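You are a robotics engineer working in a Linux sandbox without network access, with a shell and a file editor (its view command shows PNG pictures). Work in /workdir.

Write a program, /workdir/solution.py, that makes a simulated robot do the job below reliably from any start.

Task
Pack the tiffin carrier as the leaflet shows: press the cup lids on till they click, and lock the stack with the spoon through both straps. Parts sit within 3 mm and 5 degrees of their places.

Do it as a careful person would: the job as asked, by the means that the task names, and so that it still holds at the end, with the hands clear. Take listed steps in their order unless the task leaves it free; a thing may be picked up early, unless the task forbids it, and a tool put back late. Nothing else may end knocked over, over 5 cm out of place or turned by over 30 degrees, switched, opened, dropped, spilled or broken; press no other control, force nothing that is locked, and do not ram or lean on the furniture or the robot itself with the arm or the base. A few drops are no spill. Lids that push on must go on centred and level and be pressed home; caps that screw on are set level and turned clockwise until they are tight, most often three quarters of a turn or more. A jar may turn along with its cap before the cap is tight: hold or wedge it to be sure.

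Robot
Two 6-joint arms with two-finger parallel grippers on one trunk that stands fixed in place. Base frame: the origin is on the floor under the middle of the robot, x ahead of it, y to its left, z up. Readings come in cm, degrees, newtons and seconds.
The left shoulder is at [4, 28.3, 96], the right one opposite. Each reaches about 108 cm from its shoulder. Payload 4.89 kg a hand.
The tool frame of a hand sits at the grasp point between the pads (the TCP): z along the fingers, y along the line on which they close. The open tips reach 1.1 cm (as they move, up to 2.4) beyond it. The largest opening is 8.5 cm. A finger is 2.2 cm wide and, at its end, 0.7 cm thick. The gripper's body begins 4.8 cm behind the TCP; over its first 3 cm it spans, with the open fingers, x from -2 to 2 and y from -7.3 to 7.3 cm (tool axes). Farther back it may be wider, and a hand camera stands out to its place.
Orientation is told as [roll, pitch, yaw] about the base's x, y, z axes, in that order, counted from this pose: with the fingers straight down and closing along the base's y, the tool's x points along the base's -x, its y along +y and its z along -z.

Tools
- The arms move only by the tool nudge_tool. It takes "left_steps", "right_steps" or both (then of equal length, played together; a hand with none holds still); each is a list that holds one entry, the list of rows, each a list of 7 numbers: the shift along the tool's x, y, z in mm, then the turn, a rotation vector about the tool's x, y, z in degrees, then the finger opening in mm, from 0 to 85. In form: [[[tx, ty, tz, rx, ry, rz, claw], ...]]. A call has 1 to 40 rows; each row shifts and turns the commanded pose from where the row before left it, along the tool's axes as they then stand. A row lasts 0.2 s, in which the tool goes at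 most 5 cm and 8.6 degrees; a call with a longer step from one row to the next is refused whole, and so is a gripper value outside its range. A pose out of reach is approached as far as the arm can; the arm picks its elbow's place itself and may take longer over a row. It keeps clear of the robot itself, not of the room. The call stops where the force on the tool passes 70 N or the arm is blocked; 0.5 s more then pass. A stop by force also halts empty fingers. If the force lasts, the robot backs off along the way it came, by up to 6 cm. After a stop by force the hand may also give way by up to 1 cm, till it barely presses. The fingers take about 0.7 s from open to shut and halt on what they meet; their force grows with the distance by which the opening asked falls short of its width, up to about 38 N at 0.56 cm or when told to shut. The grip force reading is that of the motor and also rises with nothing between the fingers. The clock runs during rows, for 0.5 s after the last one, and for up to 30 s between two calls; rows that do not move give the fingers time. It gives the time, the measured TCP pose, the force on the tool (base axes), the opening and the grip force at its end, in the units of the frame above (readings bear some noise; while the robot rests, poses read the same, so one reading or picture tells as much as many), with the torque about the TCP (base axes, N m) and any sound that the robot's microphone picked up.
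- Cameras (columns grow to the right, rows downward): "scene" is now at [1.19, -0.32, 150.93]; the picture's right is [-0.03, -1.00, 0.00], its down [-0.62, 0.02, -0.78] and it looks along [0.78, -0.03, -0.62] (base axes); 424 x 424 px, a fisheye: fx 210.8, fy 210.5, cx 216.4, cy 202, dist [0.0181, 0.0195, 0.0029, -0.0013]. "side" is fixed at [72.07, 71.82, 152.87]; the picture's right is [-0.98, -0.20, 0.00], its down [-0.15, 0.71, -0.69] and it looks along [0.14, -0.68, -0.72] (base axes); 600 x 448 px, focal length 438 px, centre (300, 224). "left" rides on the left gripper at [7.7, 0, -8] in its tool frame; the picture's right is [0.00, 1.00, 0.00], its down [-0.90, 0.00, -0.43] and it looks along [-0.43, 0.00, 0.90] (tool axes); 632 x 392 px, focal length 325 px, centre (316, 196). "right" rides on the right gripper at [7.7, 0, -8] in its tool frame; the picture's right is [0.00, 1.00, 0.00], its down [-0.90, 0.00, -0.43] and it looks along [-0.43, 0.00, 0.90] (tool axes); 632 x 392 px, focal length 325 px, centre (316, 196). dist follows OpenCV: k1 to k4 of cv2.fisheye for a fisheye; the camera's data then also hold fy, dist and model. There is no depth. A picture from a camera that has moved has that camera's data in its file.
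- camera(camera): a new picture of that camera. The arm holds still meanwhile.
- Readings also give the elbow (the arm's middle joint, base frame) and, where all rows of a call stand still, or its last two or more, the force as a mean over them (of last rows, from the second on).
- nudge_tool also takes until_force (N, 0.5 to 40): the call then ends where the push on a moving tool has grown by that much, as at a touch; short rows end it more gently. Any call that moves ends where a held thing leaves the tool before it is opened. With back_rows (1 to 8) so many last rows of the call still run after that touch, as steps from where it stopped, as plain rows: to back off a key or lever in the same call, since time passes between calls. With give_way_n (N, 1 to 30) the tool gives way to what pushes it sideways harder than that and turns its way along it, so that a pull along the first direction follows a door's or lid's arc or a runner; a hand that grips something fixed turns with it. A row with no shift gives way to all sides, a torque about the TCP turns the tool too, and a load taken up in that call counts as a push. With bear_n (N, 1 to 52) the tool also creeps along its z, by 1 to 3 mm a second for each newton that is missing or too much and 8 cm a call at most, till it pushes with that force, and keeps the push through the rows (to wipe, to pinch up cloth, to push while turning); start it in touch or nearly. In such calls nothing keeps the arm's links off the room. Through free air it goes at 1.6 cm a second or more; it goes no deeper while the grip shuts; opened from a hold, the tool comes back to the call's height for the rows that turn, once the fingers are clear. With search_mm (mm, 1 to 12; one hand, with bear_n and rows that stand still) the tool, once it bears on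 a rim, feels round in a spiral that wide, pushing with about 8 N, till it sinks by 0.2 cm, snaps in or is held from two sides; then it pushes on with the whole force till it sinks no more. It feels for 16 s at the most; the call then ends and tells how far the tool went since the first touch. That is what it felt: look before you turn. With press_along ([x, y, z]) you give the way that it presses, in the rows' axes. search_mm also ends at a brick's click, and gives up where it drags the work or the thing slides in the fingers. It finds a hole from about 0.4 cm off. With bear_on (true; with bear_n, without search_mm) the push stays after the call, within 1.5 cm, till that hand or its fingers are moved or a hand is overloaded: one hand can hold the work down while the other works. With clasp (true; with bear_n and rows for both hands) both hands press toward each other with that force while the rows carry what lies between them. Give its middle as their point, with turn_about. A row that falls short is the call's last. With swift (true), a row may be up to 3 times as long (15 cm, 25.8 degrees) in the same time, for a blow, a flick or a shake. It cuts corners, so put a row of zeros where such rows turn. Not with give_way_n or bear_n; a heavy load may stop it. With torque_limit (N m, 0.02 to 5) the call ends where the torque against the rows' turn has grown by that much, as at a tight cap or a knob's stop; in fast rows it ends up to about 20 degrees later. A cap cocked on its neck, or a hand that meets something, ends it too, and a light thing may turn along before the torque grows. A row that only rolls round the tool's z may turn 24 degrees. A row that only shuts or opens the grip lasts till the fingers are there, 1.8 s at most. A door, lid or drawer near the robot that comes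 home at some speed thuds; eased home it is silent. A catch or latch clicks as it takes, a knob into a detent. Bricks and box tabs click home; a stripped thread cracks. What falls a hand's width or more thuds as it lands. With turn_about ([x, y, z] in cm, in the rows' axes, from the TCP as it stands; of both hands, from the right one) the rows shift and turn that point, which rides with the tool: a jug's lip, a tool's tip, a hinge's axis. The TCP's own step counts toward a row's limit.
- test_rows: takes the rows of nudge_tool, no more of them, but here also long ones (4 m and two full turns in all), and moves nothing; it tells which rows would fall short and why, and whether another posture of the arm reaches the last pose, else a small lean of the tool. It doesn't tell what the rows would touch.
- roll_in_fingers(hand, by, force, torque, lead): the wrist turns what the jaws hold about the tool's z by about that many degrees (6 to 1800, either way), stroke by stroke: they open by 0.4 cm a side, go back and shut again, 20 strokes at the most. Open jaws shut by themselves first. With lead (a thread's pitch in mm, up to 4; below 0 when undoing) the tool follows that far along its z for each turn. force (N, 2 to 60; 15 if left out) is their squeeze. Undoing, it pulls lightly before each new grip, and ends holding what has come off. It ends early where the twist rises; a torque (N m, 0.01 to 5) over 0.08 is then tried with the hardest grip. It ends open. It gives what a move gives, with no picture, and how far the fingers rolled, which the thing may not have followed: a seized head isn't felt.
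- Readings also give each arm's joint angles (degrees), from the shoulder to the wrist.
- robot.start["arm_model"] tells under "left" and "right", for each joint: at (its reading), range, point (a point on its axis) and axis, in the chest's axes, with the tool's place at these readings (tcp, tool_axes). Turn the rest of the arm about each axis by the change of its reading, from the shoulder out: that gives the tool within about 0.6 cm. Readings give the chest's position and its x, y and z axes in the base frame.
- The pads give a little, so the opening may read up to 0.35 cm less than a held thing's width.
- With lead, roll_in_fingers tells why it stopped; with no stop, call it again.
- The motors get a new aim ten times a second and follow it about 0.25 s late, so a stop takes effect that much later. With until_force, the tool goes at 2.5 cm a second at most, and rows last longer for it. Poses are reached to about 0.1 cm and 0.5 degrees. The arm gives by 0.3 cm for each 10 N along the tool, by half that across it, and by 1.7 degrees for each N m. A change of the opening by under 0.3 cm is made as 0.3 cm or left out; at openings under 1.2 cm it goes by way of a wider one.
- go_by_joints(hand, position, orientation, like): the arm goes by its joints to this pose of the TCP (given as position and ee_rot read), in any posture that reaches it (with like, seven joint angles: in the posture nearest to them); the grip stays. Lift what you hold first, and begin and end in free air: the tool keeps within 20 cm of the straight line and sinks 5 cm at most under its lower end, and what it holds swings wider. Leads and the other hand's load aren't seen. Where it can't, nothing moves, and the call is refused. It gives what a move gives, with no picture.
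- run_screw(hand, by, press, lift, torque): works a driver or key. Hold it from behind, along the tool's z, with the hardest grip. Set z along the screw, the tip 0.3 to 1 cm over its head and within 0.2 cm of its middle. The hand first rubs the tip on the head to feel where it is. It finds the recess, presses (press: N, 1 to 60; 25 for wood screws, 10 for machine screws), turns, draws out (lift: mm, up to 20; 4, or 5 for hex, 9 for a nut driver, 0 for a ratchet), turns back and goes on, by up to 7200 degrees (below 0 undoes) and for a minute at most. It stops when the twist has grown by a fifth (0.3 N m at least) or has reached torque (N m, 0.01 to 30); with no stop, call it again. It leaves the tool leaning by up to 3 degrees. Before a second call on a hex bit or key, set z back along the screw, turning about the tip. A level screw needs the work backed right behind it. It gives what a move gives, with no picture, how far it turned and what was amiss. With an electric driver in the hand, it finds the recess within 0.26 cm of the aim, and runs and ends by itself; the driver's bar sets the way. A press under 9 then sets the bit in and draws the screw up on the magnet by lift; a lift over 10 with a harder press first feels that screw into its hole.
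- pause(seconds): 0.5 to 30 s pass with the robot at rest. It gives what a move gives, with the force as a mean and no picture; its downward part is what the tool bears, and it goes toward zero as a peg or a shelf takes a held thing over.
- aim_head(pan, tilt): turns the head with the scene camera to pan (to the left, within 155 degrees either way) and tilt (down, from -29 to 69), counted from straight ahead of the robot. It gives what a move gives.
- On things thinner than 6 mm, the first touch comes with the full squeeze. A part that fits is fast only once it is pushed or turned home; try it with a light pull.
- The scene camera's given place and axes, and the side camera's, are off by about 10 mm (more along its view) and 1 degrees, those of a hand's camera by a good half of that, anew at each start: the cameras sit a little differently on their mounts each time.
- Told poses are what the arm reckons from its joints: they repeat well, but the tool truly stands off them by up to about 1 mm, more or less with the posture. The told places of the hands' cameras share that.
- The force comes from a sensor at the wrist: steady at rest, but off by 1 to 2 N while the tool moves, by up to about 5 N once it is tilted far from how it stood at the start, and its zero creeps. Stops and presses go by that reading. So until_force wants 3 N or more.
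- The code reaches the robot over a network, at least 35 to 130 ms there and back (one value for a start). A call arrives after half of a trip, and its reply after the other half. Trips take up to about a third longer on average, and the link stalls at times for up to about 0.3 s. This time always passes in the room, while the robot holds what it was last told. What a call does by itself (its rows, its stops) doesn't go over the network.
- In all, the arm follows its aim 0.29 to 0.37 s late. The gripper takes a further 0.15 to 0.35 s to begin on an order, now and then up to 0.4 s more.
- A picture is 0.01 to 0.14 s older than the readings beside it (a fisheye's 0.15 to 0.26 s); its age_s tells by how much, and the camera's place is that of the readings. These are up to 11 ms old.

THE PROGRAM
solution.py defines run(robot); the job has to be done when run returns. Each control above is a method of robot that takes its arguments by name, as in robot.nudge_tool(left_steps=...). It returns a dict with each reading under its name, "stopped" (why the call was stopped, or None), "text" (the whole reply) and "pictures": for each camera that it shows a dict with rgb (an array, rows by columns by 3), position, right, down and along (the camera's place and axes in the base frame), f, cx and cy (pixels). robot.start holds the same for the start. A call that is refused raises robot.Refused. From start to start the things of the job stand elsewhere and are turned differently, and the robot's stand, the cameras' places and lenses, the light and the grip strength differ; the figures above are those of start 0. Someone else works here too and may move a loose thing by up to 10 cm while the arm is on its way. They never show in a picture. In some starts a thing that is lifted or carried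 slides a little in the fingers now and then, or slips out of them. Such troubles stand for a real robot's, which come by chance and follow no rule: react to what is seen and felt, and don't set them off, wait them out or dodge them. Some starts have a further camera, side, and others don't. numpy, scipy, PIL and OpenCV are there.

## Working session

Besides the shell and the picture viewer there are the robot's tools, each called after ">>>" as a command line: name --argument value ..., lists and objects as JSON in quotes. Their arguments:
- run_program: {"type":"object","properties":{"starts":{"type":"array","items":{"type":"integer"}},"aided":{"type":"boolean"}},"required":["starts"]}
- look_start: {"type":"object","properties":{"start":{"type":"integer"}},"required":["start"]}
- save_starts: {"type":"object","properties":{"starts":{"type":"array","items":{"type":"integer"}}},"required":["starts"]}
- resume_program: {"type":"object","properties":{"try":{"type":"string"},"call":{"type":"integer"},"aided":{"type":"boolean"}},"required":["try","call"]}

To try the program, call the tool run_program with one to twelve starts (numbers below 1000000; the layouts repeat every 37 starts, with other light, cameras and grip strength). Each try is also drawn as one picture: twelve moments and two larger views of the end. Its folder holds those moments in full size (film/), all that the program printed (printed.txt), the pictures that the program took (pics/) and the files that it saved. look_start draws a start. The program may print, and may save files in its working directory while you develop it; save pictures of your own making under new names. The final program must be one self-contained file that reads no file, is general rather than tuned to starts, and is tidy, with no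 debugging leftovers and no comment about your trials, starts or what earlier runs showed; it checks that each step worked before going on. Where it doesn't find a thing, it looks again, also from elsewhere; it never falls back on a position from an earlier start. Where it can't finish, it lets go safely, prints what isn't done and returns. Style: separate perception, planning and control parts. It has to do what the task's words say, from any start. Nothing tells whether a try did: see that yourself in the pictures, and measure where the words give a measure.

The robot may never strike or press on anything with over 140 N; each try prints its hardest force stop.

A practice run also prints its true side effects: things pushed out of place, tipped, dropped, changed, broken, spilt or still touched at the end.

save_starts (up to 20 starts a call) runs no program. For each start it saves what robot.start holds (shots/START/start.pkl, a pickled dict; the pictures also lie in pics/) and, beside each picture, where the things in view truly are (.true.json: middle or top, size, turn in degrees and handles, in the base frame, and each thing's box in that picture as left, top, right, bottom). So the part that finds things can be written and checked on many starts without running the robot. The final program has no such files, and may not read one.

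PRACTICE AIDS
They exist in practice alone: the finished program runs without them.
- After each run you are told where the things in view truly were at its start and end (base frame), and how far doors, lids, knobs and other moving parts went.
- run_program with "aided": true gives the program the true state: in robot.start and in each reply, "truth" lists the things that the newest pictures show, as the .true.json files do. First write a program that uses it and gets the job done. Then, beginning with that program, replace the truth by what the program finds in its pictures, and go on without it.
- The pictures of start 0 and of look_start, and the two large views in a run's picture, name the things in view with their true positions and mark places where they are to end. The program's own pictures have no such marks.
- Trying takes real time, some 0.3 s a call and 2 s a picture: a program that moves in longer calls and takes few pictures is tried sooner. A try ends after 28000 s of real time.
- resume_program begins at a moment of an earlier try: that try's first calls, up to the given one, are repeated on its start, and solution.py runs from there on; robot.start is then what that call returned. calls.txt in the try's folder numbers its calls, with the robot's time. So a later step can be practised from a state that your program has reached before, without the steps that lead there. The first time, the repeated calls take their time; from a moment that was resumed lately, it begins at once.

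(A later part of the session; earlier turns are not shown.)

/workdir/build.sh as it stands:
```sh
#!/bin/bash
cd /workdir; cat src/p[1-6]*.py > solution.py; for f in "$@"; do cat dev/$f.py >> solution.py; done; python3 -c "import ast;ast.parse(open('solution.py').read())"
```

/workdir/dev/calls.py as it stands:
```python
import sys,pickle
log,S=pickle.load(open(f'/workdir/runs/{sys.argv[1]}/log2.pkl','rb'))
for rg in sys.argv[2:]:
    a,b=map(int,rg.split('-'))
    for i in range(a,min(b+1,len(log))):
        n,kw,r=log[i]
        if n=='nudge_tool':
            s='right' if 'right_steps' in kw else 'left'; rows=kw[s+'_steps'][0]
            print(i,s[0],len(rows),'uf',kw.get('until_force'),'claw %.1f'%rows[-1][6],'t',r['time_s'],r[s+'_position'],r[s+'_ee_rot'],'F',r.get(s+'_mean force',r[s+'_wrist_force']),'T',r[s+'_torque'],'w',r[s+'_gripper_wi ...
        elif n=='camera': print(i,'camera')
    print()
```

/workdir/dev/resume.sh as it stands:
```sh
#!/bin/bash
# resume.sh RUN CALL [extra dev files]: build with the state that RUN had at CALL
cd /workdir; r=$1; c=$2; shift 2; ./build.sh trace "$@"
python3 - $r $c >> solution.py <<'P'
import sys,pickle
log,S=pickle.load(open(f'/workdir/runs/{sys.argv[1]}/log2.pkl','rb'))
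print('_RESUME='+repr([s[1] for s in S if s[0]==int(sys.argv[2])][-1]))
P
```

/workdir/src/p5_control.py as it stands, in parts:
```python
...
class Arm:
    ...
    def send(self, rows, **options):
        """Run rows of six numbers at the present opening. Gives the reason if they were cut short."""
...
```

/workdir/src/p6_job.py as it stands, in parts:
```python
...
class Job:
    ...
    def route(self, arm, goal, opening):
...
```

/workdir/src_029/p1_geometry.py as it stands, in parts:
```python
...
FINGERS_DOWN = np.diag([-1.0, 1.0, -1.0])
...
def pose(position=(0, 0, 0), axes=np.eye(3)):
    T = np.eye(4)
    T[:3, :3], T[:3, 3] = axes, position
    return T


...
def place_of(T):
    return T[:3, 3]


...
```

```bash
cd /workdir; cat src/p2_models.py
```

```text
# ======================================================================================
# Models: the parts and the robot
# ======================================================================================

TABLE_HEIGHT = 74.0
BOARD_SIZE, BOARD_THICKNESS, BOARD_SPACING = 31.0, 1.6, 61.0
BOWL, TIP = 8.55, -10.75  # along the spoon: the middle of its bowl, and the end of its stem
SKIN = 0.04  # solids are this much smaller when they hide things, so that their own edges show


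@dataclass
class Ring:
    """A solid of revolution between two radii and two heights."""
    inner: float
    outer: float
    low: float
    high: float
    frame: np.ndarray = field(default_factory=pose)

    def hides(self, eye, points):
        start = apply(inverse(self.frame), eye)
        ray = (points - eye) @ self.frame[:3, :3]
        ends = (np.array([[self.low + SKIN], [self.high - SKIN]]) - start[2]) / (ray[:, 2] + 1e-9)
        enter, leave = np.maximum(ends.min(0), 0), np.minimum(ends.max(0), 1)
        nearest = np.clip(-(ray[:, :2] @ start[:2]) / (norm(ray[:, :2]) ** 2 + 1e-9), enter, leave)
        radius = norm(start[:2] + np.array([nearest, enter, leave])[..., None] * ray[:, :2])
        outside_bore = radius[1:].max(0) > self.inner + SKIN
        return (enter < leave) & (radius[0] < self.outer - SKIN) & outside_bore

    def surface(self):
        rims = [(self.outer, z) for z in steps(self.low, self.high, 0.7)]
        rims += [(r, self.high) for r in steps(self.inner, self.outer, 0.7)[:-1]]
        circles = [r * heading(steps(0, 360, 25 / max(r, 0.3))) + z * UP for r, z in rims]
        return apply(self.frame, np.vstack(circles))

    def distance(self, points):
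        local = apply(inverse(self.frame), points)
        radius, height = norm(local[:, :2]), local[:, 2]
        sideways = np.maximum(radius - self.outer, (self.inner or -np.inf) - radius)
        return signed_length(np.column_stack([sideways, np.maximum(self.low - height, height - self.high)]))


@dataclass
class Box:
    low: tuple
    high: tuple
    frame: np.ndarray = field(default_factory=pose)

    def hides(self, eye, points):
        start = apply(inverse(self.frame), eye)
        ray = (points - eye) @ self.frame[:3, :3]
        ends = (np.add([[self.low], [self.high]], [[[SKIN]], [[-SKIN]]]) - start) / (ray + 1e-9)
        return np.maximum(ends.min(0).max(1), 0) < np.minimum(ends.max(0).min(1), 1)

    def surface(self):
        points = grid(*(steps(a, b, 0.7) for a, b in zip(self.low, self.high)))
        return apply(self.frame, points.reshape(-1, 3))

    def distance(self, points):
        local = apply(inverse(self.frame), points)
        return signed_length(np.maximum(self.low - local, local - self.high))


def signed_length(excess):
    """Distance from a box, given how far beyond its faces a point is; below 0 inside."""
    return norm(np.maximum(excess, 0)) + np.minimum(excess.max(-1), 0)


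def steps(first, last, longest):
    return np.linspace(first, last, int(np.ceil(abs(last - first) / longest - 1e-9)) + 1)


# An edge is an array of samples: a point, the edge's direction there, and a radius. Where the
# radius isn't zero, the edge is the outline of a round body with the point on its axis.

def edge(points, directions, radius=0.0):
    directions = np.broadcast_to(unit(directions), points.shape)
    return np.column_stack([points, directions, np.full(len(points), radius)])


def circle(radius, height, count=None):
    count = count or int(16 + 7 * radius)
    angles = np.arange(count) * 360 / count
    return edge(radius * heading(angles) + height * UP, heading(angles + 90))


def line(start, end, spacing=0.5, radius=0.0):
    start, run = np.array(start, float), np.subtract(end, start)
    count = max(1, round(norm(run) / spacing))
    return edge(start + np.outer((np.arange(count) + 0.5) / count, run), run, radius)


def polyline(corners, spacing=0.5):
    return np.vstack([line(a, b, spacing) for a, b in zip(corners, corners[1:])])


def rectangle(x0, x1, y0, y1, z, spacing=0.5):
    return polyline([(x0, y0, z), (x1, y0, z), (x1, y1, z), (x0, y1, z), (x0, y0, z)], spacing)


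def outline(start, end, radius, spacing=0.5):
    return np.vstack([line(start, end, spacing, radius), line(end, start, spacing, radius)])


def bead(radius, height, thickness):
    """Both outlines of a rolled rim."""
    core = circle(radius, height)
    return np.vstack([edge(core[:, :3], sign * core[:, 3:6], thickness) for sign in (-1, 1)])


def moved(T, samples):
    return np.column_stack([apply(T, samples[:, :3]), samples[:, 3:6] @ T[:3, :3].T, samples[:, 6]])


class Shape:
    """A kind of part. Its origin lies under its middle, level with its foot."""

    def __init__(self, name, edges, solids, period=0, leans=(), rests=(0, BOARD_THICKNESS),
                 patch=None, food=False, doubts=(), least_score=0.35):
        self.name, self.edges, self.solids = name, np.vstack(edges), solids
        self.period = period  # turn about z after which it looks the same; 0 if it is round
        self.leans = leans  # tilts at which it rests when it hangs over a board's edge
        self.rests = rests  # heights over the table at which it may lie level
        self.patch, self.food = patch, food  # a circle on its top, and whether that shows food or steel
        self.doubts = doubts  # moves that hardly change how it looks from afar
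        self.least_score = least_score  # that a find must have to be believed
        self.surface = np.vstack([solid.surface() for solid in solids])
        self.height = self.surface[:, 2].max()
        self.radius = norm(self.surface[:, :2]).max()
        self.size = np.hypot(self.radius, self.height / 2)


def tin_shape(name, height, floor):
    """An open tin with a rounded rim; floor is the radius and height of what is seen inside it."""
    edges = [bead(5.96, height - 0.14, 0.15), circle(*floor), circle(6.08, 0.5),
             outline(0.5 * UP, (height - 0.3) * UP, 6.08)]
    return Shape(name, edges, [Ring(5.8, 6.1, 0.5, height - 0.14), Ring(5.9, 6.02, 0.5, height),
                                Ring(0, 5.8, 0, floor[1])],
                 leans=[15], patch=circle(3, floor[1]), food=floor[1] > 1, least_score=0.45)


def cup_shape():
    edges = [circle(2.35, 3), circle(2.04, 3), circle(2.35, 0), outline(0 * UP, 3 * UP, 2.35)]
    return Shape("cup", edges, [Ring(2.04, 2.35, 0, 3), Ring(0, 2.04, 0, 1.8)], leans=[25, 38],
                 patch=circle(0.8, 1.9), food=True, least_score=0.42)


def lid_shape():
    edges = [circle(2.46, 0.7), circle(0.48, 2.2, 12),
             outline(1.0 * UP, 2.0 * UP, 0.7, 0.3), circle(0.7, 1.95, 12)]
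    solids = [Ring(0, 1.9, 0, 0.5), Ring(0, 2.45, 0.5, 0.72), Ring(0, 0.7, 0.72, 1.97),
              Ring(0, 0.5, 1.9, 2.2)]
    return Shape("lid", edges, solids, leans=[25, 38, 51], patch=circle(1.7, 0.75), least_score=0.42)


def divider_shape():
    edges, solids = [circle(0.6, 3.6, 12), outline(2 * UP, 3.6 * UP, 0.63, 0.4)], [Ring(0, 0.63, 0, 3.6)]
    for angle, y in itertools.product((90, 210, 330), (-0.12, 0.12)):
        side = polyline([(0.7, y, 2), (5.65, y, 2), (5.65, y, 0), (0.7, y, 0)])
        edges.append(moved(turned(UP, angle), side))
    solids += [Box((0, -0.12, 0), (5.65, 0.12, 2), turned(UP, angle)) for angle in (90, 210, 330)]
    return Shape("divider", edges, solids, period=120, leans=[20], least_score=0.4)


def dumpling_shape():
    edges = [edge(np.tile(1.8 * UP, (40, 1)), heading(np.arange(40) * 9.0), 2.0)]
    solids = [Ring(0, 0.7, 0, 3.6), Ring(0, 1.5, 0.65, 2.95), Ring(0, 1.85, 1.3, 2.3)]
    return Shape("dumpling", edges, solids, patch=circle(0.7, 3.6), food=True)


def frame_shape():
    edges = [circle(6.27, 0.95), circle(5.82, 0.95), circle(6.25, 0)]
    solids = [Ring(0, 6.25, 0, 0.4), Ring(5.82, 6.25, 0, 0.95)]
    for sign in (-1, 1):
        for x in (6.25 * sign, 6.55 * sign):
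            edges.append(polyline([(x, -1, 1), (x, -1, 17.9), (x, -0.55, 18.5), (x, 0.55, 18.5),
                                   (x, 1, 17.9), (x, 1, 1)], 0.7))
        solids.append(Box((6.4 * sign - 0.15, -1, 0), (6.4 * sign + 0.15, 1, 18.5)))
    return Shape("frame", edges, solids, period=180, rests=[0],
                 doubts=[turned(UP, angle) for angle in range(0, 180, 4)], least_score=0.42)


def handle_shape():
    along_x = pose([0, 0, 4.7]) @ turned(Y, 90)
    edges = [rectangle(-7.4, 7.4, -1.7, 1.7, 0.3), outline((-3, 0, 4.7), (3, 0, 4.7), 0.8),
             *(rectangle(x - 0.22, x + 0.22, -1.15, 1.15, 0.3) for x in (-6.4, 6.4))]
    solids = [Box((-7.4, -1.7, 0), (7.4, 1.7, 0.3)), Ring(0, 0.8, -3, 3, along_x)]
    return Shape("handle", edges, solids, period=180, rests=(0, 1.6, 2.4), least_score=0.5)


def spoon_shape(name):
    angles = np.linspace(-150, 150, 24)
    bowl = edge(heading(angles) * [2.2, 1.6, 0] + [BOWL, 0, 0.3], heading(angles + 90) * [2.2, 1.6, 0])
    stem = polyline([(6.4, -0.5, 0.3), (-9.55, -0.5, 0.3), (TIP, -0.15, 0.3), (TIP, 0.15, 0.3),
                     (-9.55, 0.5, 0.3), (6.4, 0.5, 0.3)])
    solids = [Box((TIP, -0.5, 0), (6.4, 0.5, 0.3)), Ring(0, 1.6, 0, 0.3, pose(BOWL * X))]
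    return Shape(name, [stem, bowl], solids, period=360, rests=(0.3, 1.9, 2.8), least_score=0.58,
                 doubts=[level_pose(shift * X, yaw) for shift in steps(-6, 6, 0.5) for yaw in (0, 180)])


def board_shape(depth, width):
    x, y = depth / 2, width / 2
    board = Shape("board", [rectangle(-x, x, -y, y, BOARD_THICKNESS, 1.0)],
                  [Box((-x, -y, 1.5), (x, y, BOARD_THICKNESS))], period=180, rests=[0],
                  doubts=[pose(shift * way) for shift in steps(-3, 3, 0.4) for way in (X, Y)])
    board.surface = rectangle(-x, x, -y, y, BOARD_THICKNESS)[:, :3]
    return board


def leaflet_shape():
    """A wall just in front of the leaflet, which leans back from behind the boards."""
    lean = turned(Y, 28)
    leaflet = Shape("leaflet", [np.zeros((0, 7))], [Box((0, -30, 0), (0.3, 30, 33), lean)])
    leaflet.surface = apply(lean, grid([0.0], steps(-30, 30, 1.5), steps(0, 33, 1.5)).reshape(-1, 3))
    return leaflet


def joined(name, base, top, seat, **options):
    """The shape of base with top fixed to it at the pose seat."""
    solids = [replace(solid, frame=seat @ solid.frame) for solid in top.solids]
    return Shape(name, [base.edges, moved(seat, top.edges)], [*base.solids, *solids], **options)


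FRAME, CUP, LID, DIVIDER = frame_shape(), cup_shape(), lid_shape(), divider_shape()
DUMPLING, HANDLE = dumpling_shape(), handle_shape()
SPOON, THREADED_SPOON = spoon_shape("spoon"), spoon_shape("threaded spoon")
DEEP_TIN = tin_shape("deep tin", 6.0, (5.7, 0.45))
BREAD_TIN = tin_shape("flatbread tin", 3.6, (5.56, 1.1))
COVER = tin_shape("cover", 2.0, (5.7, 0.45))
LID_SEAT = pose(2.55 * UP)
CLOSED_CUP = joined("closed cup", CUP, LID, LID_SEAT)
BOARDS, LEAFLET = (board_shape(32.4, 30), board_shape(30, 30)), leaflet_shape()


@dataclass(eq=False)
class Part:
    shape: Shape
    pose: np.ndarray
    score: float = 0.0  # how well the pictures bore this pose out, from 0 to 1
    redness: float = 0.0  # of a cup's relish

    @property
    def place(self):
        return place_of(self.pose)

    @property
    def middle(self):
        return apply(self.pose, self.shape.height / 2 * UP)

    @property
    def surface(self):
        return apply(self.pose, self.shape.surface)

    def hides(self, eye, points):
        back = inverse(self.pose)
        eye, points = apply(back, eye), apply(back, points)
        return np.any([solid.hides(eye, points) for solid in self.shape.solids], axis=0)


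# The robot. MOUNT is the pose of a hand's camera in the tool frame.

ARM_BASE = {"left": np.array([6.0, 42.0, 96.0]), "right": np.array([6.0, -42.0, 96.0])}
MOUNT = pose([7.7, 0, -8]) @ turned(Y, -25.486) @ turned(UP, 90)
WIDE_OPEN = 8.5
SHORTEST_REACH, LONGEST_REACH, WIDEST_ROLL, WRIST_RADIUS = 24.0, 79.3, 168, 7.0


def fingertip(width):
    """How far the fingertips reach beyond the TCP at this opening."""
    return np.sqrt(5.75 ** 2 - (width / 2 - 0.57) ** 2) - 3.3


def finger_boxes(width):
    """Boxes round the finger on the +y side: half its size in x, then its span in y and z."""
    inner, tip, share = width / 2, fingertip(width), width / WIDE_OPEN
    knee_y, knee_z = 6.3 + share, -6.35 - 2.4 * share
    boxes = [(half, inner, inner + thickness, tip - far, tip - near) for half, thickness, near, far in (
        (1.1, 0.73, 0, 3.8), (0.7, 1.28, 0.65, 4.6), (1.25, 1.05, 3.82, 5.8), (1.25, 1.33, 4.1, 5.8),
        (1.2, 2.85, 4.4, 5.8), (1.2, 3.1, 4.7, 5.8))]
    boxes += [(1.6, 0, max(inner + 0.9, 1.6), -8.5, tip - 5.7), (1.95, 0, max(inner, 2.0), -8.5, -5.2)]
    for k in range(3):
        boxes.append((1.25 + 0.05 * k, 0, np.interp(k + 1, (0, 3), (inner + 3.1, knee_y)),
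                      knee_z - 1.2, np.interp(k, (0, 3), (tip - 4.9, knee_z + 0.9))))
    return [((-x, y0, z0), (x, y1, z1)) for x, y0, y1, z0, z1 in boxes]


@functools.cache
def hand_boxes(width):
    """Low and high corners of boxes round the +y half of the hand, with its camera and wrist."""
    body = [((-3, 0, -10), (3, 3.8, -5.2)), ((-3.8, 0, -22), (3.8, 2.2, -9)),
            ((-2.2, 0, -22), (2.2, 3.8, -9)), ((-3.1, 0, -22), (3.1, 3.1, -9)),
            ((6.6, 0, -12), (9.5, 1.5, -8.8)), ((3, 0, -13.2), (7, 1, -10.5)),
            ((-5.5, 0, -12.5), (-3, 1.65, -8.6))]
    return np.moveaxis(np.array(finger_boxes(width) + body, float), 1, 0)


@functools.cache
def hand_corners(width):
    half = np.vstack([grid(*zip(low, high)).reshape(-1, 3) for low, high in zip(*hand_boxes(width))])
    return np.vstack([half, half * [1, -1, 1]])


@dataclass
class Posture:
    reach: float  # from the shoulder to the forearm's end
    roll: float  # of the last joint
    swing: float  # of the first joint
    wrist: np.ndarray  # middles of balls that enclose the wrist and the forearm's end

    @property
    def strain(self):
        """By how much the arm is beyond its limits; below zero while it is within them."""
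        return max(SHORTEST_REACH - self.reach, self.reach - LONGEST_REACH, abs(self.roll) - WIDEST_ROLL)


def posture(side, tool):
    """How the arm stands, elbow up, with its tool at this pose."""
    offset = 13.4 if side == "right" else -13.4
    wrist = place_of(tool) - 24.2 * tool[:3, 2]
    outward = wrist - ARM_BASE[side]
    swing = bearing(outward) - np.degrees(np.arcsin(np.clip(offset / norm(outward[:2]), -1, 1)))
    across = heading(swing + 90)
    link = unit(np.cross(tool[:3, 2], across))
    forearm_end = wrist - 10 * link - offset * across
    roll = np.degrees(np.arctan2(tool[:3, 1] @ link, -tool[:3, 0] @ link))
    balls = np.array([wrist, wrist - 10 * link, forearm_end])
    return Posture(norm(forearm_end - ARM_BASE[side]), roll, swing, balls)


def pad_edges(width):
    """The edges of the pads that the hand's camera sees, and a step to the bright side of each."""
    face, tip = width / 2, fingertip(width)
    near, far, root = face + 0.15, face + 0.68, tip - 3.79
    edges = [(line((1.1, near, root), (1.1, near, tip - 0.5), 0.2), Y),
             (line((1.1, far, root), (1.1, far, tip - 1.3), 0.2), -Y),
             (line((1.1, near + 0.1, root), (1.1, far - 0.1, root), 0.04), UP),
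             (line((-1.1, face, root), (-1.1, face, tip - 0.5), 0.2), -X),
             (line((-0.6, face, tip), (0.6, face, tip), 0.08), UP)]
    samples = np.vstack([samples for samples, _ in edges])
    brighter = np.vstack([np.tile(0.1 * way, (len(samples), 1)) for samples, way in edges])
    mirror = np.diag([1.0, -1.0, 1.0, 1.0])
    return np.vstack([samples, moved(mirror, samples)]), np.vstack([brighter, apply(mirror, brighter)])
```

```bash
cd /workdir; head -c 3500 runs/034_start6/out.txt; python3 dev/calls.py 034_start6 1-34 | cut -c1-190
```

```text
[7]    stack 3 stack s0.53 tilt 0.0/0 err [-0.06  0.11  0.01] yaw 0.5
[7]   stock
[7] PICK spoon [ 92.36 -29.48  76.74] right slant 23 merit 0.66 t=4 sim=1341
[12]    follow 2 True spoon s0.65 tilt 0.0/0 err [ 0.02  0.04 -0.  ] yaw -0.2 raw s0.67 z 76.69 t 0.1
[19]    held spoon s0.50 tilt 0.1/0 err [ 0.    0.04 -0.1 ] yaw 0.5 moved [ 0.03  0.02  0.    0.    0.   -0.07]
[21]    held spoon s0.60 tilt 0.1/0 err [ 0.03  0.06 -0.1 ] yaw 0.2 moved [-0.01 -0.01  0.    0.   -0.    0.33]
[26]    thread hit True short 8.00 [ 0.05 -7.31 -0.71] F [ 1.2  0.1 -0.4]
[29]    thread hit True short 4.41 [-0.01 -3.72 -0.27] F [ 0.8  0.8 -0.3]
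[32]    thread hit True short 2.31 [ 0.07 -1.63 -0.17] F [ 0.4  0.8 -0.8]
[34]    thread hit True short 2.20 [ 0.   -1.49 -0.08] F [-0.2 -0.2 -1.6]
[36]    thread hit True short 2.21 [ 0.03 -1.51 -0.09] F [ 0.4 -0.4 -1.6]
[38]    thread hit True short 2.13 [ 0.   -1.42  0.02] F [ 0.3 -0.3 -1.5]
[40]    thread hit True short 2.21 [-0.01 -1.5   0.04] F [ 0.2 -0.2 -1.5]
[42]    thread hit True short 1.53 [ 0.   -0.83  0.04] F [ 0.3  0.2 -1.3]
[53]    stack 3 stack s0.53 tilt 0.0/0 err [-0.07  0.13  0.01] yaw 0.3
[53]   SEAT spoon s0.62 off [1.69 0.01 0.96] tilt 16.0 yaw 0.8 misfit 7.85 true [ 1.63 -0.1   1.02] 16
[53]   stock
[53] PICK threaded spoon [69.16 -8.63 91.89] right slant 26 merit 1.38 t=87 sim=1486
[58]    follow 2 True threaded spoon s0.62 tilt 16.2/16 err [ 0.05  0.31 -0.06] yaw 0.4 raw s0.62 z 91.84 t 16.2
[63]    thread hit True short 0.71 [ 0.05 -0.76 -0.44] F [-0.2 -1.2 -4.5]
[74]    stack 3 stack s0.53 tilt 0.0/0 err [-0.08  0.04  0.02] yaw 0.3
[74]   SEAT spoon s0.66 off [0.86 0.13 0.47] tilt 6.5 yaw -0.5 misfit 3.38 true [ 0.93 -0.    0.52] 6
[74]   stock
[74] PICK threaded spoon [69.26 -7.78 91.4 ] right slant 26 merit 1.38 t=107 sim=1527
[79]    follow 2 True threaded spoon s0.56 tilt 6.8/6 err [ 0.06  0.27 -0.06] yaw 0.1 raw s0.56 z 91.34 t 6.8
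[84]    thread hit True short 0.58 [ 0.03 -0.64 -0.5 ] F [ 0.3 -0.3 -2.6]
[95]    stack 3 stack s0.54 tilt 0.0/0 err [-0.09  0.12  0.03] yaw 0.2
[95]   SEAT spoon s0.62 off [0.66 0.1  0.5 ] tilt 7.3 yaw 0.2 misfit 3.55 true [ 0.63 -0.    0.62] 6
[95]   stock
[95] PICK threaded spoon [69.21 -7.61 91.43] right slant 26 merit 1.38 t=126 sim=1565
[100]    follow 1 False threaded spoon s0.53 tilt 7.4/6 err [-0.02  0.22 -0.09] yaw 0.8 raw s0.48 z 91.40 t 7.6
Setback: the threaded spoon isn't where it was.
[108]    stack 3 stack s0.50 tilt 0.0/0 err [-0.12  0.12  0.02] yaw 0.3
[108] look over [ 69.02 -17.5   95.1 ] ['spoon']
[120]    now missing ['spoon'] 
[120] look over [69.26 -7.63 91.34] ['spoon']
[132]    now missing ['spoon'] 
[132] look over [71.01 -2.58 74.  ] ['spoon']
[142]    now missing ['spoon'] 
[142] look over [85.01 -2.3  74.  ] ['spoon']
[154]    now missing ['spoon'] 
[154] look over [ 71.45 -24.57  74.  ] ['spoon']
[167]    now missing ['spoon'] 
[167] look over [ 85.44 -24.3   74.  ] ['spoon']
[180]    now missing ['spoon'] 
[180] look over [70.58 19.42 74.  ] ['spoon']
[195]    now missing ['spoon'] 
[195] look over [84.57 19.7  74.  ] ['spoon']
[208]    now missing ['spoon'] 
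[208] look over [ 71.84 -44.57  74.  ] ['spoon']
[222]    now missing ['spoon'] 
[222] look over [ 85.84 -44.29  74.  ] ['spoon']
[233]    now missing ['spoon'] 
[233] look over [70.18 39.42 74.  ] ['spoon']
[248]    now missing ['spoon'] 
[248] look over [84.18 39.69 74.  ] ['spoon']
[258]    now missing ['spoon'] 
Stopped: the spoon can't be found. Not done: spoon
[261 r 3 uf None claw 85.0 t 1331.4 [69.48, -1.15, 109.0] [-0.1, 0.0, -95.1] F [-0.36, -0.62, -0.47] T [0.07, -0.1, 0.0] w 8.48 gf 0.0  
2 r 4 uf None claw 85.0 t 1332.9 [69.47, -1.17, 100.62] [0.1, 0.1, -94.6] F [0.16, 0.1, -0.61] T [0.05, -0.01, 0.03] w 8.48 gf 0.0  
3 camera
4 r 16 uf None claw 85.0 t 1336.9 [65.91, -5.88, 100.53] [0.2, -0.2, 20.0] F [0.14, 0.11, -0.27] T [-0.06, 0.01, 0.0] w 8.48 gf 0.1  
5 camera
6 r 16 uf None claw 85.0 t 1340.9 [71.55, -7.12, 100.57] [0.2, 0.0, 135.3] F [-0.49, -0.22, -0.71] T [0.02, -0.08, 0.0] w 8.48 gf 0.0  
7 camera
8 r 10 uf None claw 20.0 t 1343.8 [91.36, -36.6, 100.69] [-2.1, -22.1, 91.7] F [0.43, 0.33, -0.83] T [0.04, -0.01, -0.02] w 2.04 gf 0.0  
9 r 5 uf None claw 20.0 t 1345.5 [92.39, -36.46, 87.95] [-1.8, -22.1, 91.2] F [0.73, 0.27, -1.77] T [0.05, 0.04, 0.01] w 2.04 gf 0.1  
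10 camera
11 r 14 uf 6.0 claw 20.0 t 1349.1 [92.2, -34.26, 82.58] [-5.4, -22.1, 92.7] F [0.39, 0.4, -0.87] T [0.01, 0.05, 0.03] w 2.04 gf 0.1  
12 camera
13 r 10 uf 6.0 claw 20.0 t 1351.9 [92.23, -34.3, 79.03] [-5.5, -21.8, 93.1] F [0.23, 0.46, -0.9] T [0.03, 0.03, 0.0] w 2.04 gf 0.1  
14 r 1 uf None claw 0.0 t 1353.4 [92.23, -34.31, 79.04] [-5.5, -21.8, 93.1] F [0.24, 0.49, -0.69] T [0.0, 0.03, 0.0] w 1.05 gf 31.8  
15 r 2 uf None claw 0.0 t 1354.5 [92.23, -34.31, 79.04] [-5.5, -21.8, 93.1] F [0.23, 0.53, -0.53] T [0.0, 0.06, 0.02] w 1.05 gf 31.2  
16 r 10 uf 9.0 claw 0.0 t 1357.3 [92.16, -34.3, 82.45] [-5.5, -21.8, 93.1] F [0.29, 0.66, -1.95] T [0.0, 0.02, 0.0] w 1.01 gf 31.8  
17 r 7 uf None claw 0.0 t 1359.4 [92.16, -34.32, 96.71] [-5.4, -21.8, 92.5] F [-0.3, 0.79, -1.67] T [-0.01, -0.04, -0.04] w 1.01 gf 31.7  
18 r 10 uf None claw 0.0 t 1362.1 [69.15, -29.27, 96.69] [-5.4, -21.8, 92.5] F [0.05, 0.55, -1.7] T [0.03, 0.01, 0.0] w 1.01 gf 31.5  
19 camera
20 r 9 uf 6.0 claw 0.0 t 1364.7 [69.17, -29.18, 93.27] [-5.4, -21.8, 92.5] F [0.21, 0.37, -1.26] T [0.0, 0.0, 0.01] w 1.01 gf 31.8  
21 camera
22 r 3 uf 4.0 claw 0.0 t 1366.1 [69.17, -29.2, 93.36] [-5.4, -22.1, 92.9] F [-0.07, 0.44, -1.36] T [0.03, -0.04, 0.01] w 1.01 gf 31.6  
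23 r 40 uf 3.0 claw 0.0 t 1374.8 [69.12, -26.52, 93.07] [-5.4, -22.1, 92.9] F [0.3, 0.0, -1.6] T [0.08, -0.01, 0.02] w 1.01 gf 31.7  
24 r 40 uf 3.0 claw 0.0 t 1383.5 [69.1, -23.83, 92.92] [-5.4, -22.3, 92.8] F [1.3, -0.4, -1.0] T [0.2, -0.03, -0.11] w 1.01 gf 31.7  
25 r 40 uf 3.0 claw 0.0 t 1392.2 [69.13, -21.14, 92.75] [-5.4, -22.3, 92.9] F [0.2, 0.1, -1.2] T [0.16, -0.04, -0.03] w 1.01 gf 31.4  
26 r 40 uf 3.0 claw 0.0 t 1397.6 [69.08, -19.72, 92.64] [-5.4, -22.3, 92.8] F [1.2, 0.1, -0.4] T [0.14, -0.01, -0.07] w 1.01 gf 31.9 in row 24 (right hand): the force on the tool changed by 
27 r 8 uf 4.0 claw 0.0 t 1399.8 [69.1, -20.85, 93.18] [-5.4, -22.0, 92.9] F [0.66, 1.29, -2.74] T [-0.17, 0.04, -0.01] w 1.01 gf 31.4  
28 r 40 uf 3.0 claw 0.0 t 1408.5 [69.03, -18.22, 93.05] [-5.7, -23.0, 93.0] F [0.9, 0.1, -1.4] T [0.06, -0.03, -0.06] w 1.01 gf 31.8  
29 r 40 uf 3.0 claw 0.0 t 1415.7 [69.02, -16.16, 93.03] [-5.7, -23.1, 93.0] F [0.8, 0.8, -0.3] T [0.1, 0.04, 0.01] w 1.01 gf 31.8 in row 33 (right hand): the force on the tool changed by as 
30 r 7 uf 4.0 claw 0.0 t 1417.7 [69.07, -17.33, 93.13] [-5.4, -23.9, 92.9] F [0.31, 1.26, -2.53] T [-0.05, -0.02, -0.04] w 1.01 gf 31.3  
31 r 40 uf 3.0 claw 0.0 t 1426.5 [69.04, -14.65, 93.08] [-5.4, -24.0, 92.9] F [0.7, 0.4, -1.3] T [0.05, 0.04, 0.03] w 1.01 gf 32.0  
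32 r 32 uf 3.0 claw 0.0 t 1429.2 [69.1, -14.1, 93.09] [-5.4, -24.1, 92.9] F [0.4, 0.8, -0.8] T [0.05, 0.05, 0.02] w 1.01 gf 32.0 in row 11 (right hand): the force on the tool changed by as m
33 r 7 uf 4.0 claw 0.0 t 1431.3 [69.01, -15.18, 93.18] [-5.5, -24.0, 92.9] F [0.22, 0.76, -1.85] T [0.01, 0.09, 0.03] w 1.01 gf 31.7  
34 r 40 uf 3.0 claw 0.0 t 1436.3 [69.03, -14.0, 93.14] [-5.7, -24.4, 92.6] F [-0.2, -0.2, -1.6] T [0.07, -0.06, -0.02] w 1.01 gf 32.1 in row 22 (right hand): the force on the tool changed by
```

```bash
cd /workdir; head -c 2500 runs/032_start0/out.txt; ls runs/032_start0 runs/032_start0/pics | head -50; sed -n 165,200p src/p3_perception.py
```

```text
[7]    stack 3 stack s0.50 tilt 0.0/0 err [-0.05 -0.02  0.11] yaw 0.3
[7]   stock
[7] PICK spoon [103.27 -29.89  76.8 ] right slant 29 merit -0.25 t=4 sim=1287
[12]    follow 2 True spoon s0.78 tilt 0.0/0 err [-0.01  0.1   0.  ] yaw 0.1 raw s0.79 z 76.83 t 0.2
[19]    held spoon s0.50 tilt 0.3/0 err [-0.    0.03 -0.06] yaw 0.5 moved [ 0.    0.14  0.   -0.   -0.   -0.17]
[21]    held spoon s0.55 tilt 0.2/0 err [ 0.02  0.08 -0.06] yaw 0.4 moved [-0.01  0.01  0.   -0.   -0.    0.14]
[24]    thread hit False short 13.68 [ 0.04 -0.28  0.1 ] F [-1.14 -0.53 -2.02]
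Setback: the hand touched something.
[30]    held spoon s0.70 tilt 0.4/1 err [ 0.01  0.15 -0.03] yaw 0.1 moved [-0.06  0.01  0.   -0.    0.   -0.19]
[33]    lowered -0.01 miss [-0.01 -0.01 -0.01] F [-1.   0.1 -0.9] w 1.05
[44]    stack 3 stack s0.51 tilt 0.0/0 err [-0.05 -0.03  0.1 ] yaw 0.5
[44] look over [ 79.77 -16.1   93.08] []
[56]    now missing [] spoon s0.78 tilt 0.6/0 err [-0.02  0.11  0.04] yaw 0.1
[56]   stock
[56] PICK spoon [103.28 -29.89  76.84] right slant 29 merit -0.03 t=56 sim=1395
[62]    follow 2 True spoon s0.83 tilt 0.0/0 err [-0.04  0.02  0.  ] yaw -0.3 raw s0.84 z 76.84 t 0.1
[69]    held spoon s0.58 tilt 0.3/1 err [-0.02  0.04 -0.08] yaw 0.4 moved [ 0.01  0.09  0.   -0.   -0.    0.29]
[71]    held spoon s0.55 tilt 0.3/0 err [ 0.04  0.   -0.01] yaw 0.2 moved [-0.01  0.01  0.   -0.   -0.    0.12]
[74]    thread hit False short 13.54 [ 0.08 -0.15 -0.23] F [-0.25 -1.05 -1.76]
[77]    thread hit True short 2.25 [-0.07 -1.5  -0.09] F [-1.1 -0.2 -1.5]
[79]    thread hit True short 2.04 [ 0.05 -1.28 -0.01] F [-1.  -0.9 -2.1]
[90]    stack 3 stack s0.50 tilt 0.0/0 err [-0.07 -0.01  0.16] yaw -0.0
[90]   SEAT spoon s0.54 off [2.03 0.1  0.11] tilt 1.5 yaw 0.9 misfit 6.77 true [ 2.03 -0.    0.12] 1
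[90]   stock
[90] PICK threaded spoon [80.43 -9.8  91.04] right slant 26 merit 1.38 t=100 sim=1475
[95]    follow 2 True threaded spoon s0.63 tilt 1.5/1 err [ 0.03 -0.04  0.04] yaw -0.0 raw s0.63 z 91.04 t 1.5
[100]    thread hit True short 2.30 [ 0.04 -1.54 -0.01] F [ 0.  -0.7 -3.2]
[102]    thread hit False short 0.83 [-0.01 -0.08 -0.04] F [-0.25 -0.75 -3.02]
[114]    stack 3 stack s0.52 tilt 0.0/0 err [-0.05 -0.    0.12] yaw -0.1
[114]   SEAT spoon s0.51 off [-0.06 -0.01  0.05] tilt 0.6 yaw 0.3 misfit 0.21 true [ 0.03 -0.1   0.12] 0
[114]   stock
The carrier is packed and locked.
[117] END t=135 cpu=3 sim=1535
runs/032_start0:
calls.txt
film
film.png
log2.pkl
out.txt
pics
printed.txt
solution.py

runs/032_start0/pics:
644_right.json
644_right.png
647_right.json
647_right.png
649_right.json
649_right.png
651_right.json
651_right.png
654_right.json
654_right.png
656_right.json
656_right.png
663_right.json
663_right.png
665_right.json
665_right.png
675_right.json
675_right.png
685_right.json
685_right.png
687_right.json
687_right.png
689_right.json
689_right.png
691_right.json
691_right.png
693_right.json
693_right.png
696_right.json
696_right.png
699_right.json
699_right.png
701_right.json
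701_right.png
705_right.json
705_right.png
707_right.json
707_right.png
715_right.json
    """The farthest that a point of one pose of a part is from the same point of another."""
    return norm(a.surface - b.surface).max()


def settled(part, heights):
    """The part laid level at one of these heights, if it lies nearly so; else None."""
    levels = [replace(part, pose=shifted(aligned(part.pose, UP), (z - part.place[2]) * UP)) for z in heights]
    return next((level for level in levels if distance_between(level, part) < 0.45), None)


def seen_in_hand(held, view):
    """The held part as the view shows it. It may have slid down or swung between the pads."""
    pads = pose((fingertip(view.width) - 0.5) * UP)

    def tried(freedom, slide=0.0, swing=0.0):
        in_tool = pads @ pose(slide * UP) @ turned(Y, swing) @ inverse(pads) @ held.pose
        return fit(replace(held, pose=view.tool @ in_tool), [view], freedom,
                   slack=0.3, pivot=inverse(in_tool) @ pads)

    if held.shape is DUMPLING:  # too round to be measured from one side
        return replace(held, pose=view.tool @ held.pose)
    steady, loose = tried([0.3, 0.1, 0.001, 0.01, 0.01, 3.0]), [0.4, 0.1, 0.4, 2.0, 5.0, 3.0]
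    slid = tried(loose)
    if slid.score < 0.45:
        others = [tried(loose, slide, swing) for slide in (0, 0.6, 1.2) for swing in range(-30, 31, 6)]
        slid = max([slid, *others], key=lambda part: part.score + 0.1 * (part is slid))
    return slid if distance_between(slid, steady) > 0.3 and slid.score > steady.score + 0.08 else steady


def pad_matches(view, slack):
    return match_edges(view, moved(view.tool, pad_edges(view.width)[0]), slack)


def calibrate_by_pads(views):
    """Find the camera's place on the hand from the pads, which stand still in all its views."""
    brightness = np.mean([np.log(view.rgb.sum(2) + 10) for view in views], axis=0)
```

```bash
cd /workdir; cat > dev/t_sag.py <<'E'

def _do(j):
    arm=j.arms['right']
    T=pose([69,-40,103],Rotation.from_euler('xyz',[-5.4,-22,92.9],degrees=True).as_matrix()@FINGERS_DOWN)
    def leg(n,stride,zeros=0,**o):
        a=arm.pose.copy(); d=a[:3,:3].T@np.array([0,stride,0])
        arm.send([np.r_[d,0,0,0]]*n+[np.zeros(6)]*zeros,**o)
        print(f'  n{n} s{stride} z{zeros} {o}: err',arm.place-place_of(a)-[0,n*stride,0],'rot',np.degrees(Rotation.from_matrix(arm.pose[:3,:3]@a[:3,:3].T).as_rotvec()),'F',arm.force)
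    j.route(arm,T,2.0)
    for k in range(4): leg(10,.07,until_force=3)
    for k in range(2): leg(40,.07,until_force=3)
    for k in range(2): leg(34,.07,6,until_force=3)
    for k in range(2): leg(10,.28,until_force=3)
    for k in range(2): leg(10,.28,2,until_force=3)
    for k in range(2): leg(10,.28)
    for k in range(2): leg(10,-.28,2,until_force=3)
    leg(38,-.4,2,until_force=3)
    leg(38,.25,2,until_force=3)
    leg(3,0,until_force=3); leg(3,0); leg(20,0,until_force=3)
Job.do=_do
Job.leave=lambda j:None
E
dev/resume.sh 022_start6 590 t_sag
```

```text
(no output)
```

>>> resume_program --try "022_start6" --call 590 --aided true

```text
start 6: the program ran to its end; ended at 1431 s after 23 calls; force stops 0; side effects: none; picture: runs/035_start6/film.png
truly, at the start (base frame, cm): tiffin frame middle [75.9, -6.5, 83.2], turned -54.0 degrees; deep tiffin tin middle [69.5, 13.8, 78.6], turned 151.0 degrees; tiffin cover middle [65.5, 41.8, 76.6], turned -159.0 degrees; flatbread tin middle [83.3, 42.0, 77.4], turned -164.0 degrees; relish cup middle [64.9, -21.5, 77.1], turned 91.0 degrees; tiffin divider middle [83.9, -41.1, 77.4], turned 1.0 degrees; fried dumpling middle [79.8, -20.8, 77.4], turned 91.0 degrees; relish cup middle [65.0, -29.3, 77.1], turned 91.0 degrees; deep tiffin tin middle [85.6, 11.8, 78.3], turned -179.0 degrees; fried dumpling middle [79.9, -27.6, 77.4], turned 131.0 degrees; tiffin handle middle [86.5, -26.2, 79.1], turned -89.0 degrees; relish cup middle [70.7, -38.1, 77.1], turned 33.0 degrees; fried dumpling middle [80.0, -34.4, 77.4], turned 171.0 degrees; locking spoon middle [92.3, -29.6, 76.7], turned -89.0 degrees; relish cup lid middle [72.6, -21.4, 76.7], turned 91.0 degrees; relish cup lid middle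 [72.7, -29.2, 76.7], turned 91.0 degrees
truly, at the end (base frame, cm): tiffin frame middle [69.2, -4.8, 83.2], turned -90.0 degrees; deep tiffin tin middle [69.1, -4.8, 77.4], turned 99.0 degrees; tiffin cover middle [69.0, -4.7, 89.5], turned 149.0 degrees; flatbread tin middle [69.0, -4.7, 87.2], turned 154.0 degrees; deep tiffin tin middle [69.1, -4.7, 82.9], turned 79.0 degrees; tiffin handle middle [69.1, -4.8, 93.3], turned -90.0 degrees; locking spoon middle [92.3, -29.6, 76.7], turned -89.0 degrees; relish board middle [78.6, -33.3, 75.4], turned -89.0 degrees
The carrier is packed and locked.
```

```bash
cd /workdir; cat runs/035_start6/out.txt
```

```text
  n10 s0.07 z0 {'until_force': 3}: err [-0.08 -0.01 -0.04] rot [0. 0. 0.] F [ 0.7  0.3 -1. ]
  n10 s0.07 z0 {'until_force': 3}: err [ 0.04 -0.08 -0.08] rot [0. 0. 0.] F [-0.3  0.  -1.2]
  n10 s0.07 z0 {'until_force': 3}: err [ 0.01  0.04 -0.09] rot [0. 0. 0.] F [ 0.8  0.1 -1.1]
  n10 s0.07 z0 {'until_force': 3}: err [-0.05 -0.05  0.  ] rot [0. 0. 0.] F [ 0.2 -0.1 -1. ]
  n40 s0.07 z0 {'until_force': 3}: err [ 0.02 -0.18 -0.15] rot [0. 0. 0.] F [ 0.2 -0.4 -1.1]
  n40 s0.07 z0 {'until_force': 3}: err [-0.04 -0.07 -0.22] rot [0. 0. 0.] F [-0.1  0.1 -1.4]
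  n34 s0.07 z6 {'until_force': 3}: err [-0.06 -0.09 -0.28] rot [0. 0. 0.] F [ 0.37  0.38 -1.42]
  n34 s0.07 z6 {'until_force': 3}: err [-0.04 -0.14 -0.06] rot [0. 0. 0.] F [ 0.04  0.36 -0.99]
  n10 s0.28 z0 {'until_force': 3}: err [ 0.09  0.03 -0.09] rot [0. 0. 0.] F [ 0.4  0.8 -1.2]
  n10 s0.28 z0 {'until_force': 3}: err [0.02 0.   0.03] rot [0. 0. 0.] F [ 0.4  0.2 -1.1]
  n10 s0.28 z2 {'until_force': 3}: err [ 0.07  0.06 -0.03] rot [0. 0. 0.] F [ 0.18  0.26 -1.13]
  n10 s0.28 z2 {'until_force': 3}: err [-0.01  0.03 -0.01] rot [0. 0. 0.] F [ 0.01  0.39 -1.16]
  n10 s0.28 z0 {}: err [ 0.1   0.07 -0.06] rot [0. 0. 0.] F [ 0.2  0.2 -1.3]
  n10 s0.28 z0 {}: err [ 0.06 -0.09 -0.06] rot [0. 0. 0.] F [ 0.6  0.1 -0.8]
  n10 s-0.28 z2 {'until_force': 3}: err [-0.07 -0.02  0.02] rot [ 0.1   0.01 -0.  ] F [ 0.28  0.85 -1.46]
  n10 s-0.28 z2 {'until_force': 3}: err [-0.04  0.06  0.03] rot [-0.1  -0.01  0.  ] F [ 0.08  0.97 -1.18]
  n38 s-0.4 z2 {'until_force': 3}: err [-0.09  0.03 -0.02] rot [0. 0. 0.] F [ 0.2   0.87 -1.42]
  n38 s0.25 z2 {'until_force': 3}: err [-0.17 -0.01 -0.22] rot [0. 0. 0.] F [ 0.12  0.52 -1.19]
  n3 s0 z0 {'until_force': 3}: err [0. 0. 0.] rot [0. 0. 0.] F [ 0.11  0.42 -1.16]
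  n3 s0 z0 {}: err [0. 0. 0.] rot [0. 0. 0.] F [ 0.12  0.41 -1.12]
  n20 s0 z0 {'until_force': 3}: err [0. 0. 0.] rot [0. 0. 0.] F [ 0.11  0.39 -1.13]
The carrier is packed and locked.
[23] END t=38 cpu=0 sim=1431
```

```bash
cd /workdir; cat > /tmp/q.py <<'E'
import numpy as np
from scipy.spatial.transform import Rotation
np.set_printoptions(precision=3,suppress=True)
R=Rotation.from_euler('xyz',[-5.4,-22,92.9],degrees=True).as_matrix()@np.diag([-1,1,-1.])
for s,n in ((.07,40),(.07,10),(.28,10),(-.28,10),(-.4,38),(.25,38)):
    d=R.T@[0,s*10,0]
    print(s,n,d,[R@(np.round(d/q)*q-d)*n/10 for q in (.1,.05)])
E
python3 /tmp/q.py; tail -22 runs/035_start6/calls.txt | cut -c1-250 | head -5
```

```text
0.07 40 [-0.648 -0.011  0.264] [array([-0.022, -0.125, -0.209]), array([-0.047, -0.015,  0.051])]
0.07 10 [-0.648 -0.011  0.264] [array([-0.006, -0.031, -0.052]), array([-0.012, -0.004,  0.013])]
0.28 10 [-2.593 -0.042  1.056] [array([-0.039,  0.023, -0.041]), array([0.007, 0.004, 0.009])]
-0.28 10 [ 2.593  0.042 -1.056] [array([ 0.039, -0.023,  0.041]), array([-0.007, -0.004, -0.009])]
-0.4 38 [ 3.704  0.061 -1.509] [array([-0.147,  0.025, -0.039]), array([ 0.042,  0.027, -0.022])]
0.25 38 [-2.315 -0.038  0.943] [array([-0.153, -0.117,  0.117]), array([ 0.05 , -0.042, -0.042])]
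592 1337.3 s nudge_tool
593 1340.0 s nudge_tool
594 1342.8 s nudge_tool
595 1345.5 s nudge_tool
596 1348.2 s nudge_tool
```

```bash
cd /workdir; cat src/p1_geometry.py | sed -n 1,119p
```

```text
"""Pack the tiffin carrier as its leaflet shows and lock it with the spoon.

The file has six parts: geometry, models of the things and of the robot, perception, planning,
control, and the job that ties them together. Lengths are in cm, angles in degrees, forces in
newtons. A pose is a 4 x 4 matrix.
"""
import contextlib
import functools
import itertools
from dataclasses import dataclass, field, replace

import cv2
import numpy as np
from scipy.spatial.transform import Rotation

# ======================================================================================
# Geometry
# ======================================================================================

X, Y, UP = np.eye(3)
FINGERS_DOWN = np.diag([-1.0, 1.0, -1.0])


def norm(v):
    return np.linalg.norm(v, axis=-1)


def unit(v):
    v = np.asarray(v, float)
    return v / (norm(v)[..., None] + 1e-12)


def heading(angle):
    """Level unit vector(s) at this angle from x."""
    a = np.radians(angle)
    return np.stack([np.cos(a), np.sin(a), np.zeros_like(a)], -1)


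def bearing(v):
    return np.degrees(np.arctan2(v[1], v[0]))


def wrapped(angle, period=360):
    return (angle + period / 2) % period - period / 2


def angle_between(a, b):
    return np.degrees(np.arccos(np.clip(unit(a) @ unit(b), -1, 1)))


def rotation(vector):
    return Rotation.from_rotvec(vector, degrees=True).as_matrix()


def rotation_vector(matrix):
    return Rotation.from_matrix(matrix).as_rotvec(degrees=True)


def pose(position=(0, 0, 0), axes=np.eye(3)):
    T = np.eye(4)
    T[:3, :3], T[:3, 3] = axes, position
    return T


def turned(axis, angle):
    return pose(axes=rotation(unit(axis) * angle))


def level_pose(position, yaw=0.0):
    return pose(position) @ turned(UP, yaw)


def inverse(T):
    return pose(-T[:3, :3].T @ T[:3, 3], T[:3, :3].T)


def shifted(T, offset):
    return pose(T[:3, 3] + offset, T[:3, :3])


def apply(T, points):
    return np.asarray(points, float) @ T[:3, :3].T + T[:3, 3]


def place_of(T):
    return T[:3, 3]


def yaw_of(T):
    return bearing(T[:3, 0])


def tilt_of(T):
    return angle_between(T[:3, 2], UP)


def aligned(T, axis):
    """T, turned about its origin by the least that brings its z onto the axis."""
    swing = unit(np.cross(T[:3, 2], axis)) * angle_between(T[:3, 2], axis)
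    return pose(place_of(T), rotation(swing) @ T[:3, :3])


def nudged(T, step):
    """T after a shift along and a turn about its own axes, given as six numbers."""
    return T @ pose(step[:3], rotation(step[3:]))


def step_of(T):
    return np.append(place_of(T), rotation_vector(T[:3, :3]))


def between(A, B, share):
    swing = rotation_vector(A[:3, :3].T @ B[:3, :3])
    position = (1 - share) * place_of(A) + share * place_of(B)
    return pose(position, A[:3, :3] @ rotation(share * swing))


def grid(*axes):
    return np.stack(np.meshgrid(*axes, indexing="ij"), -1)
```

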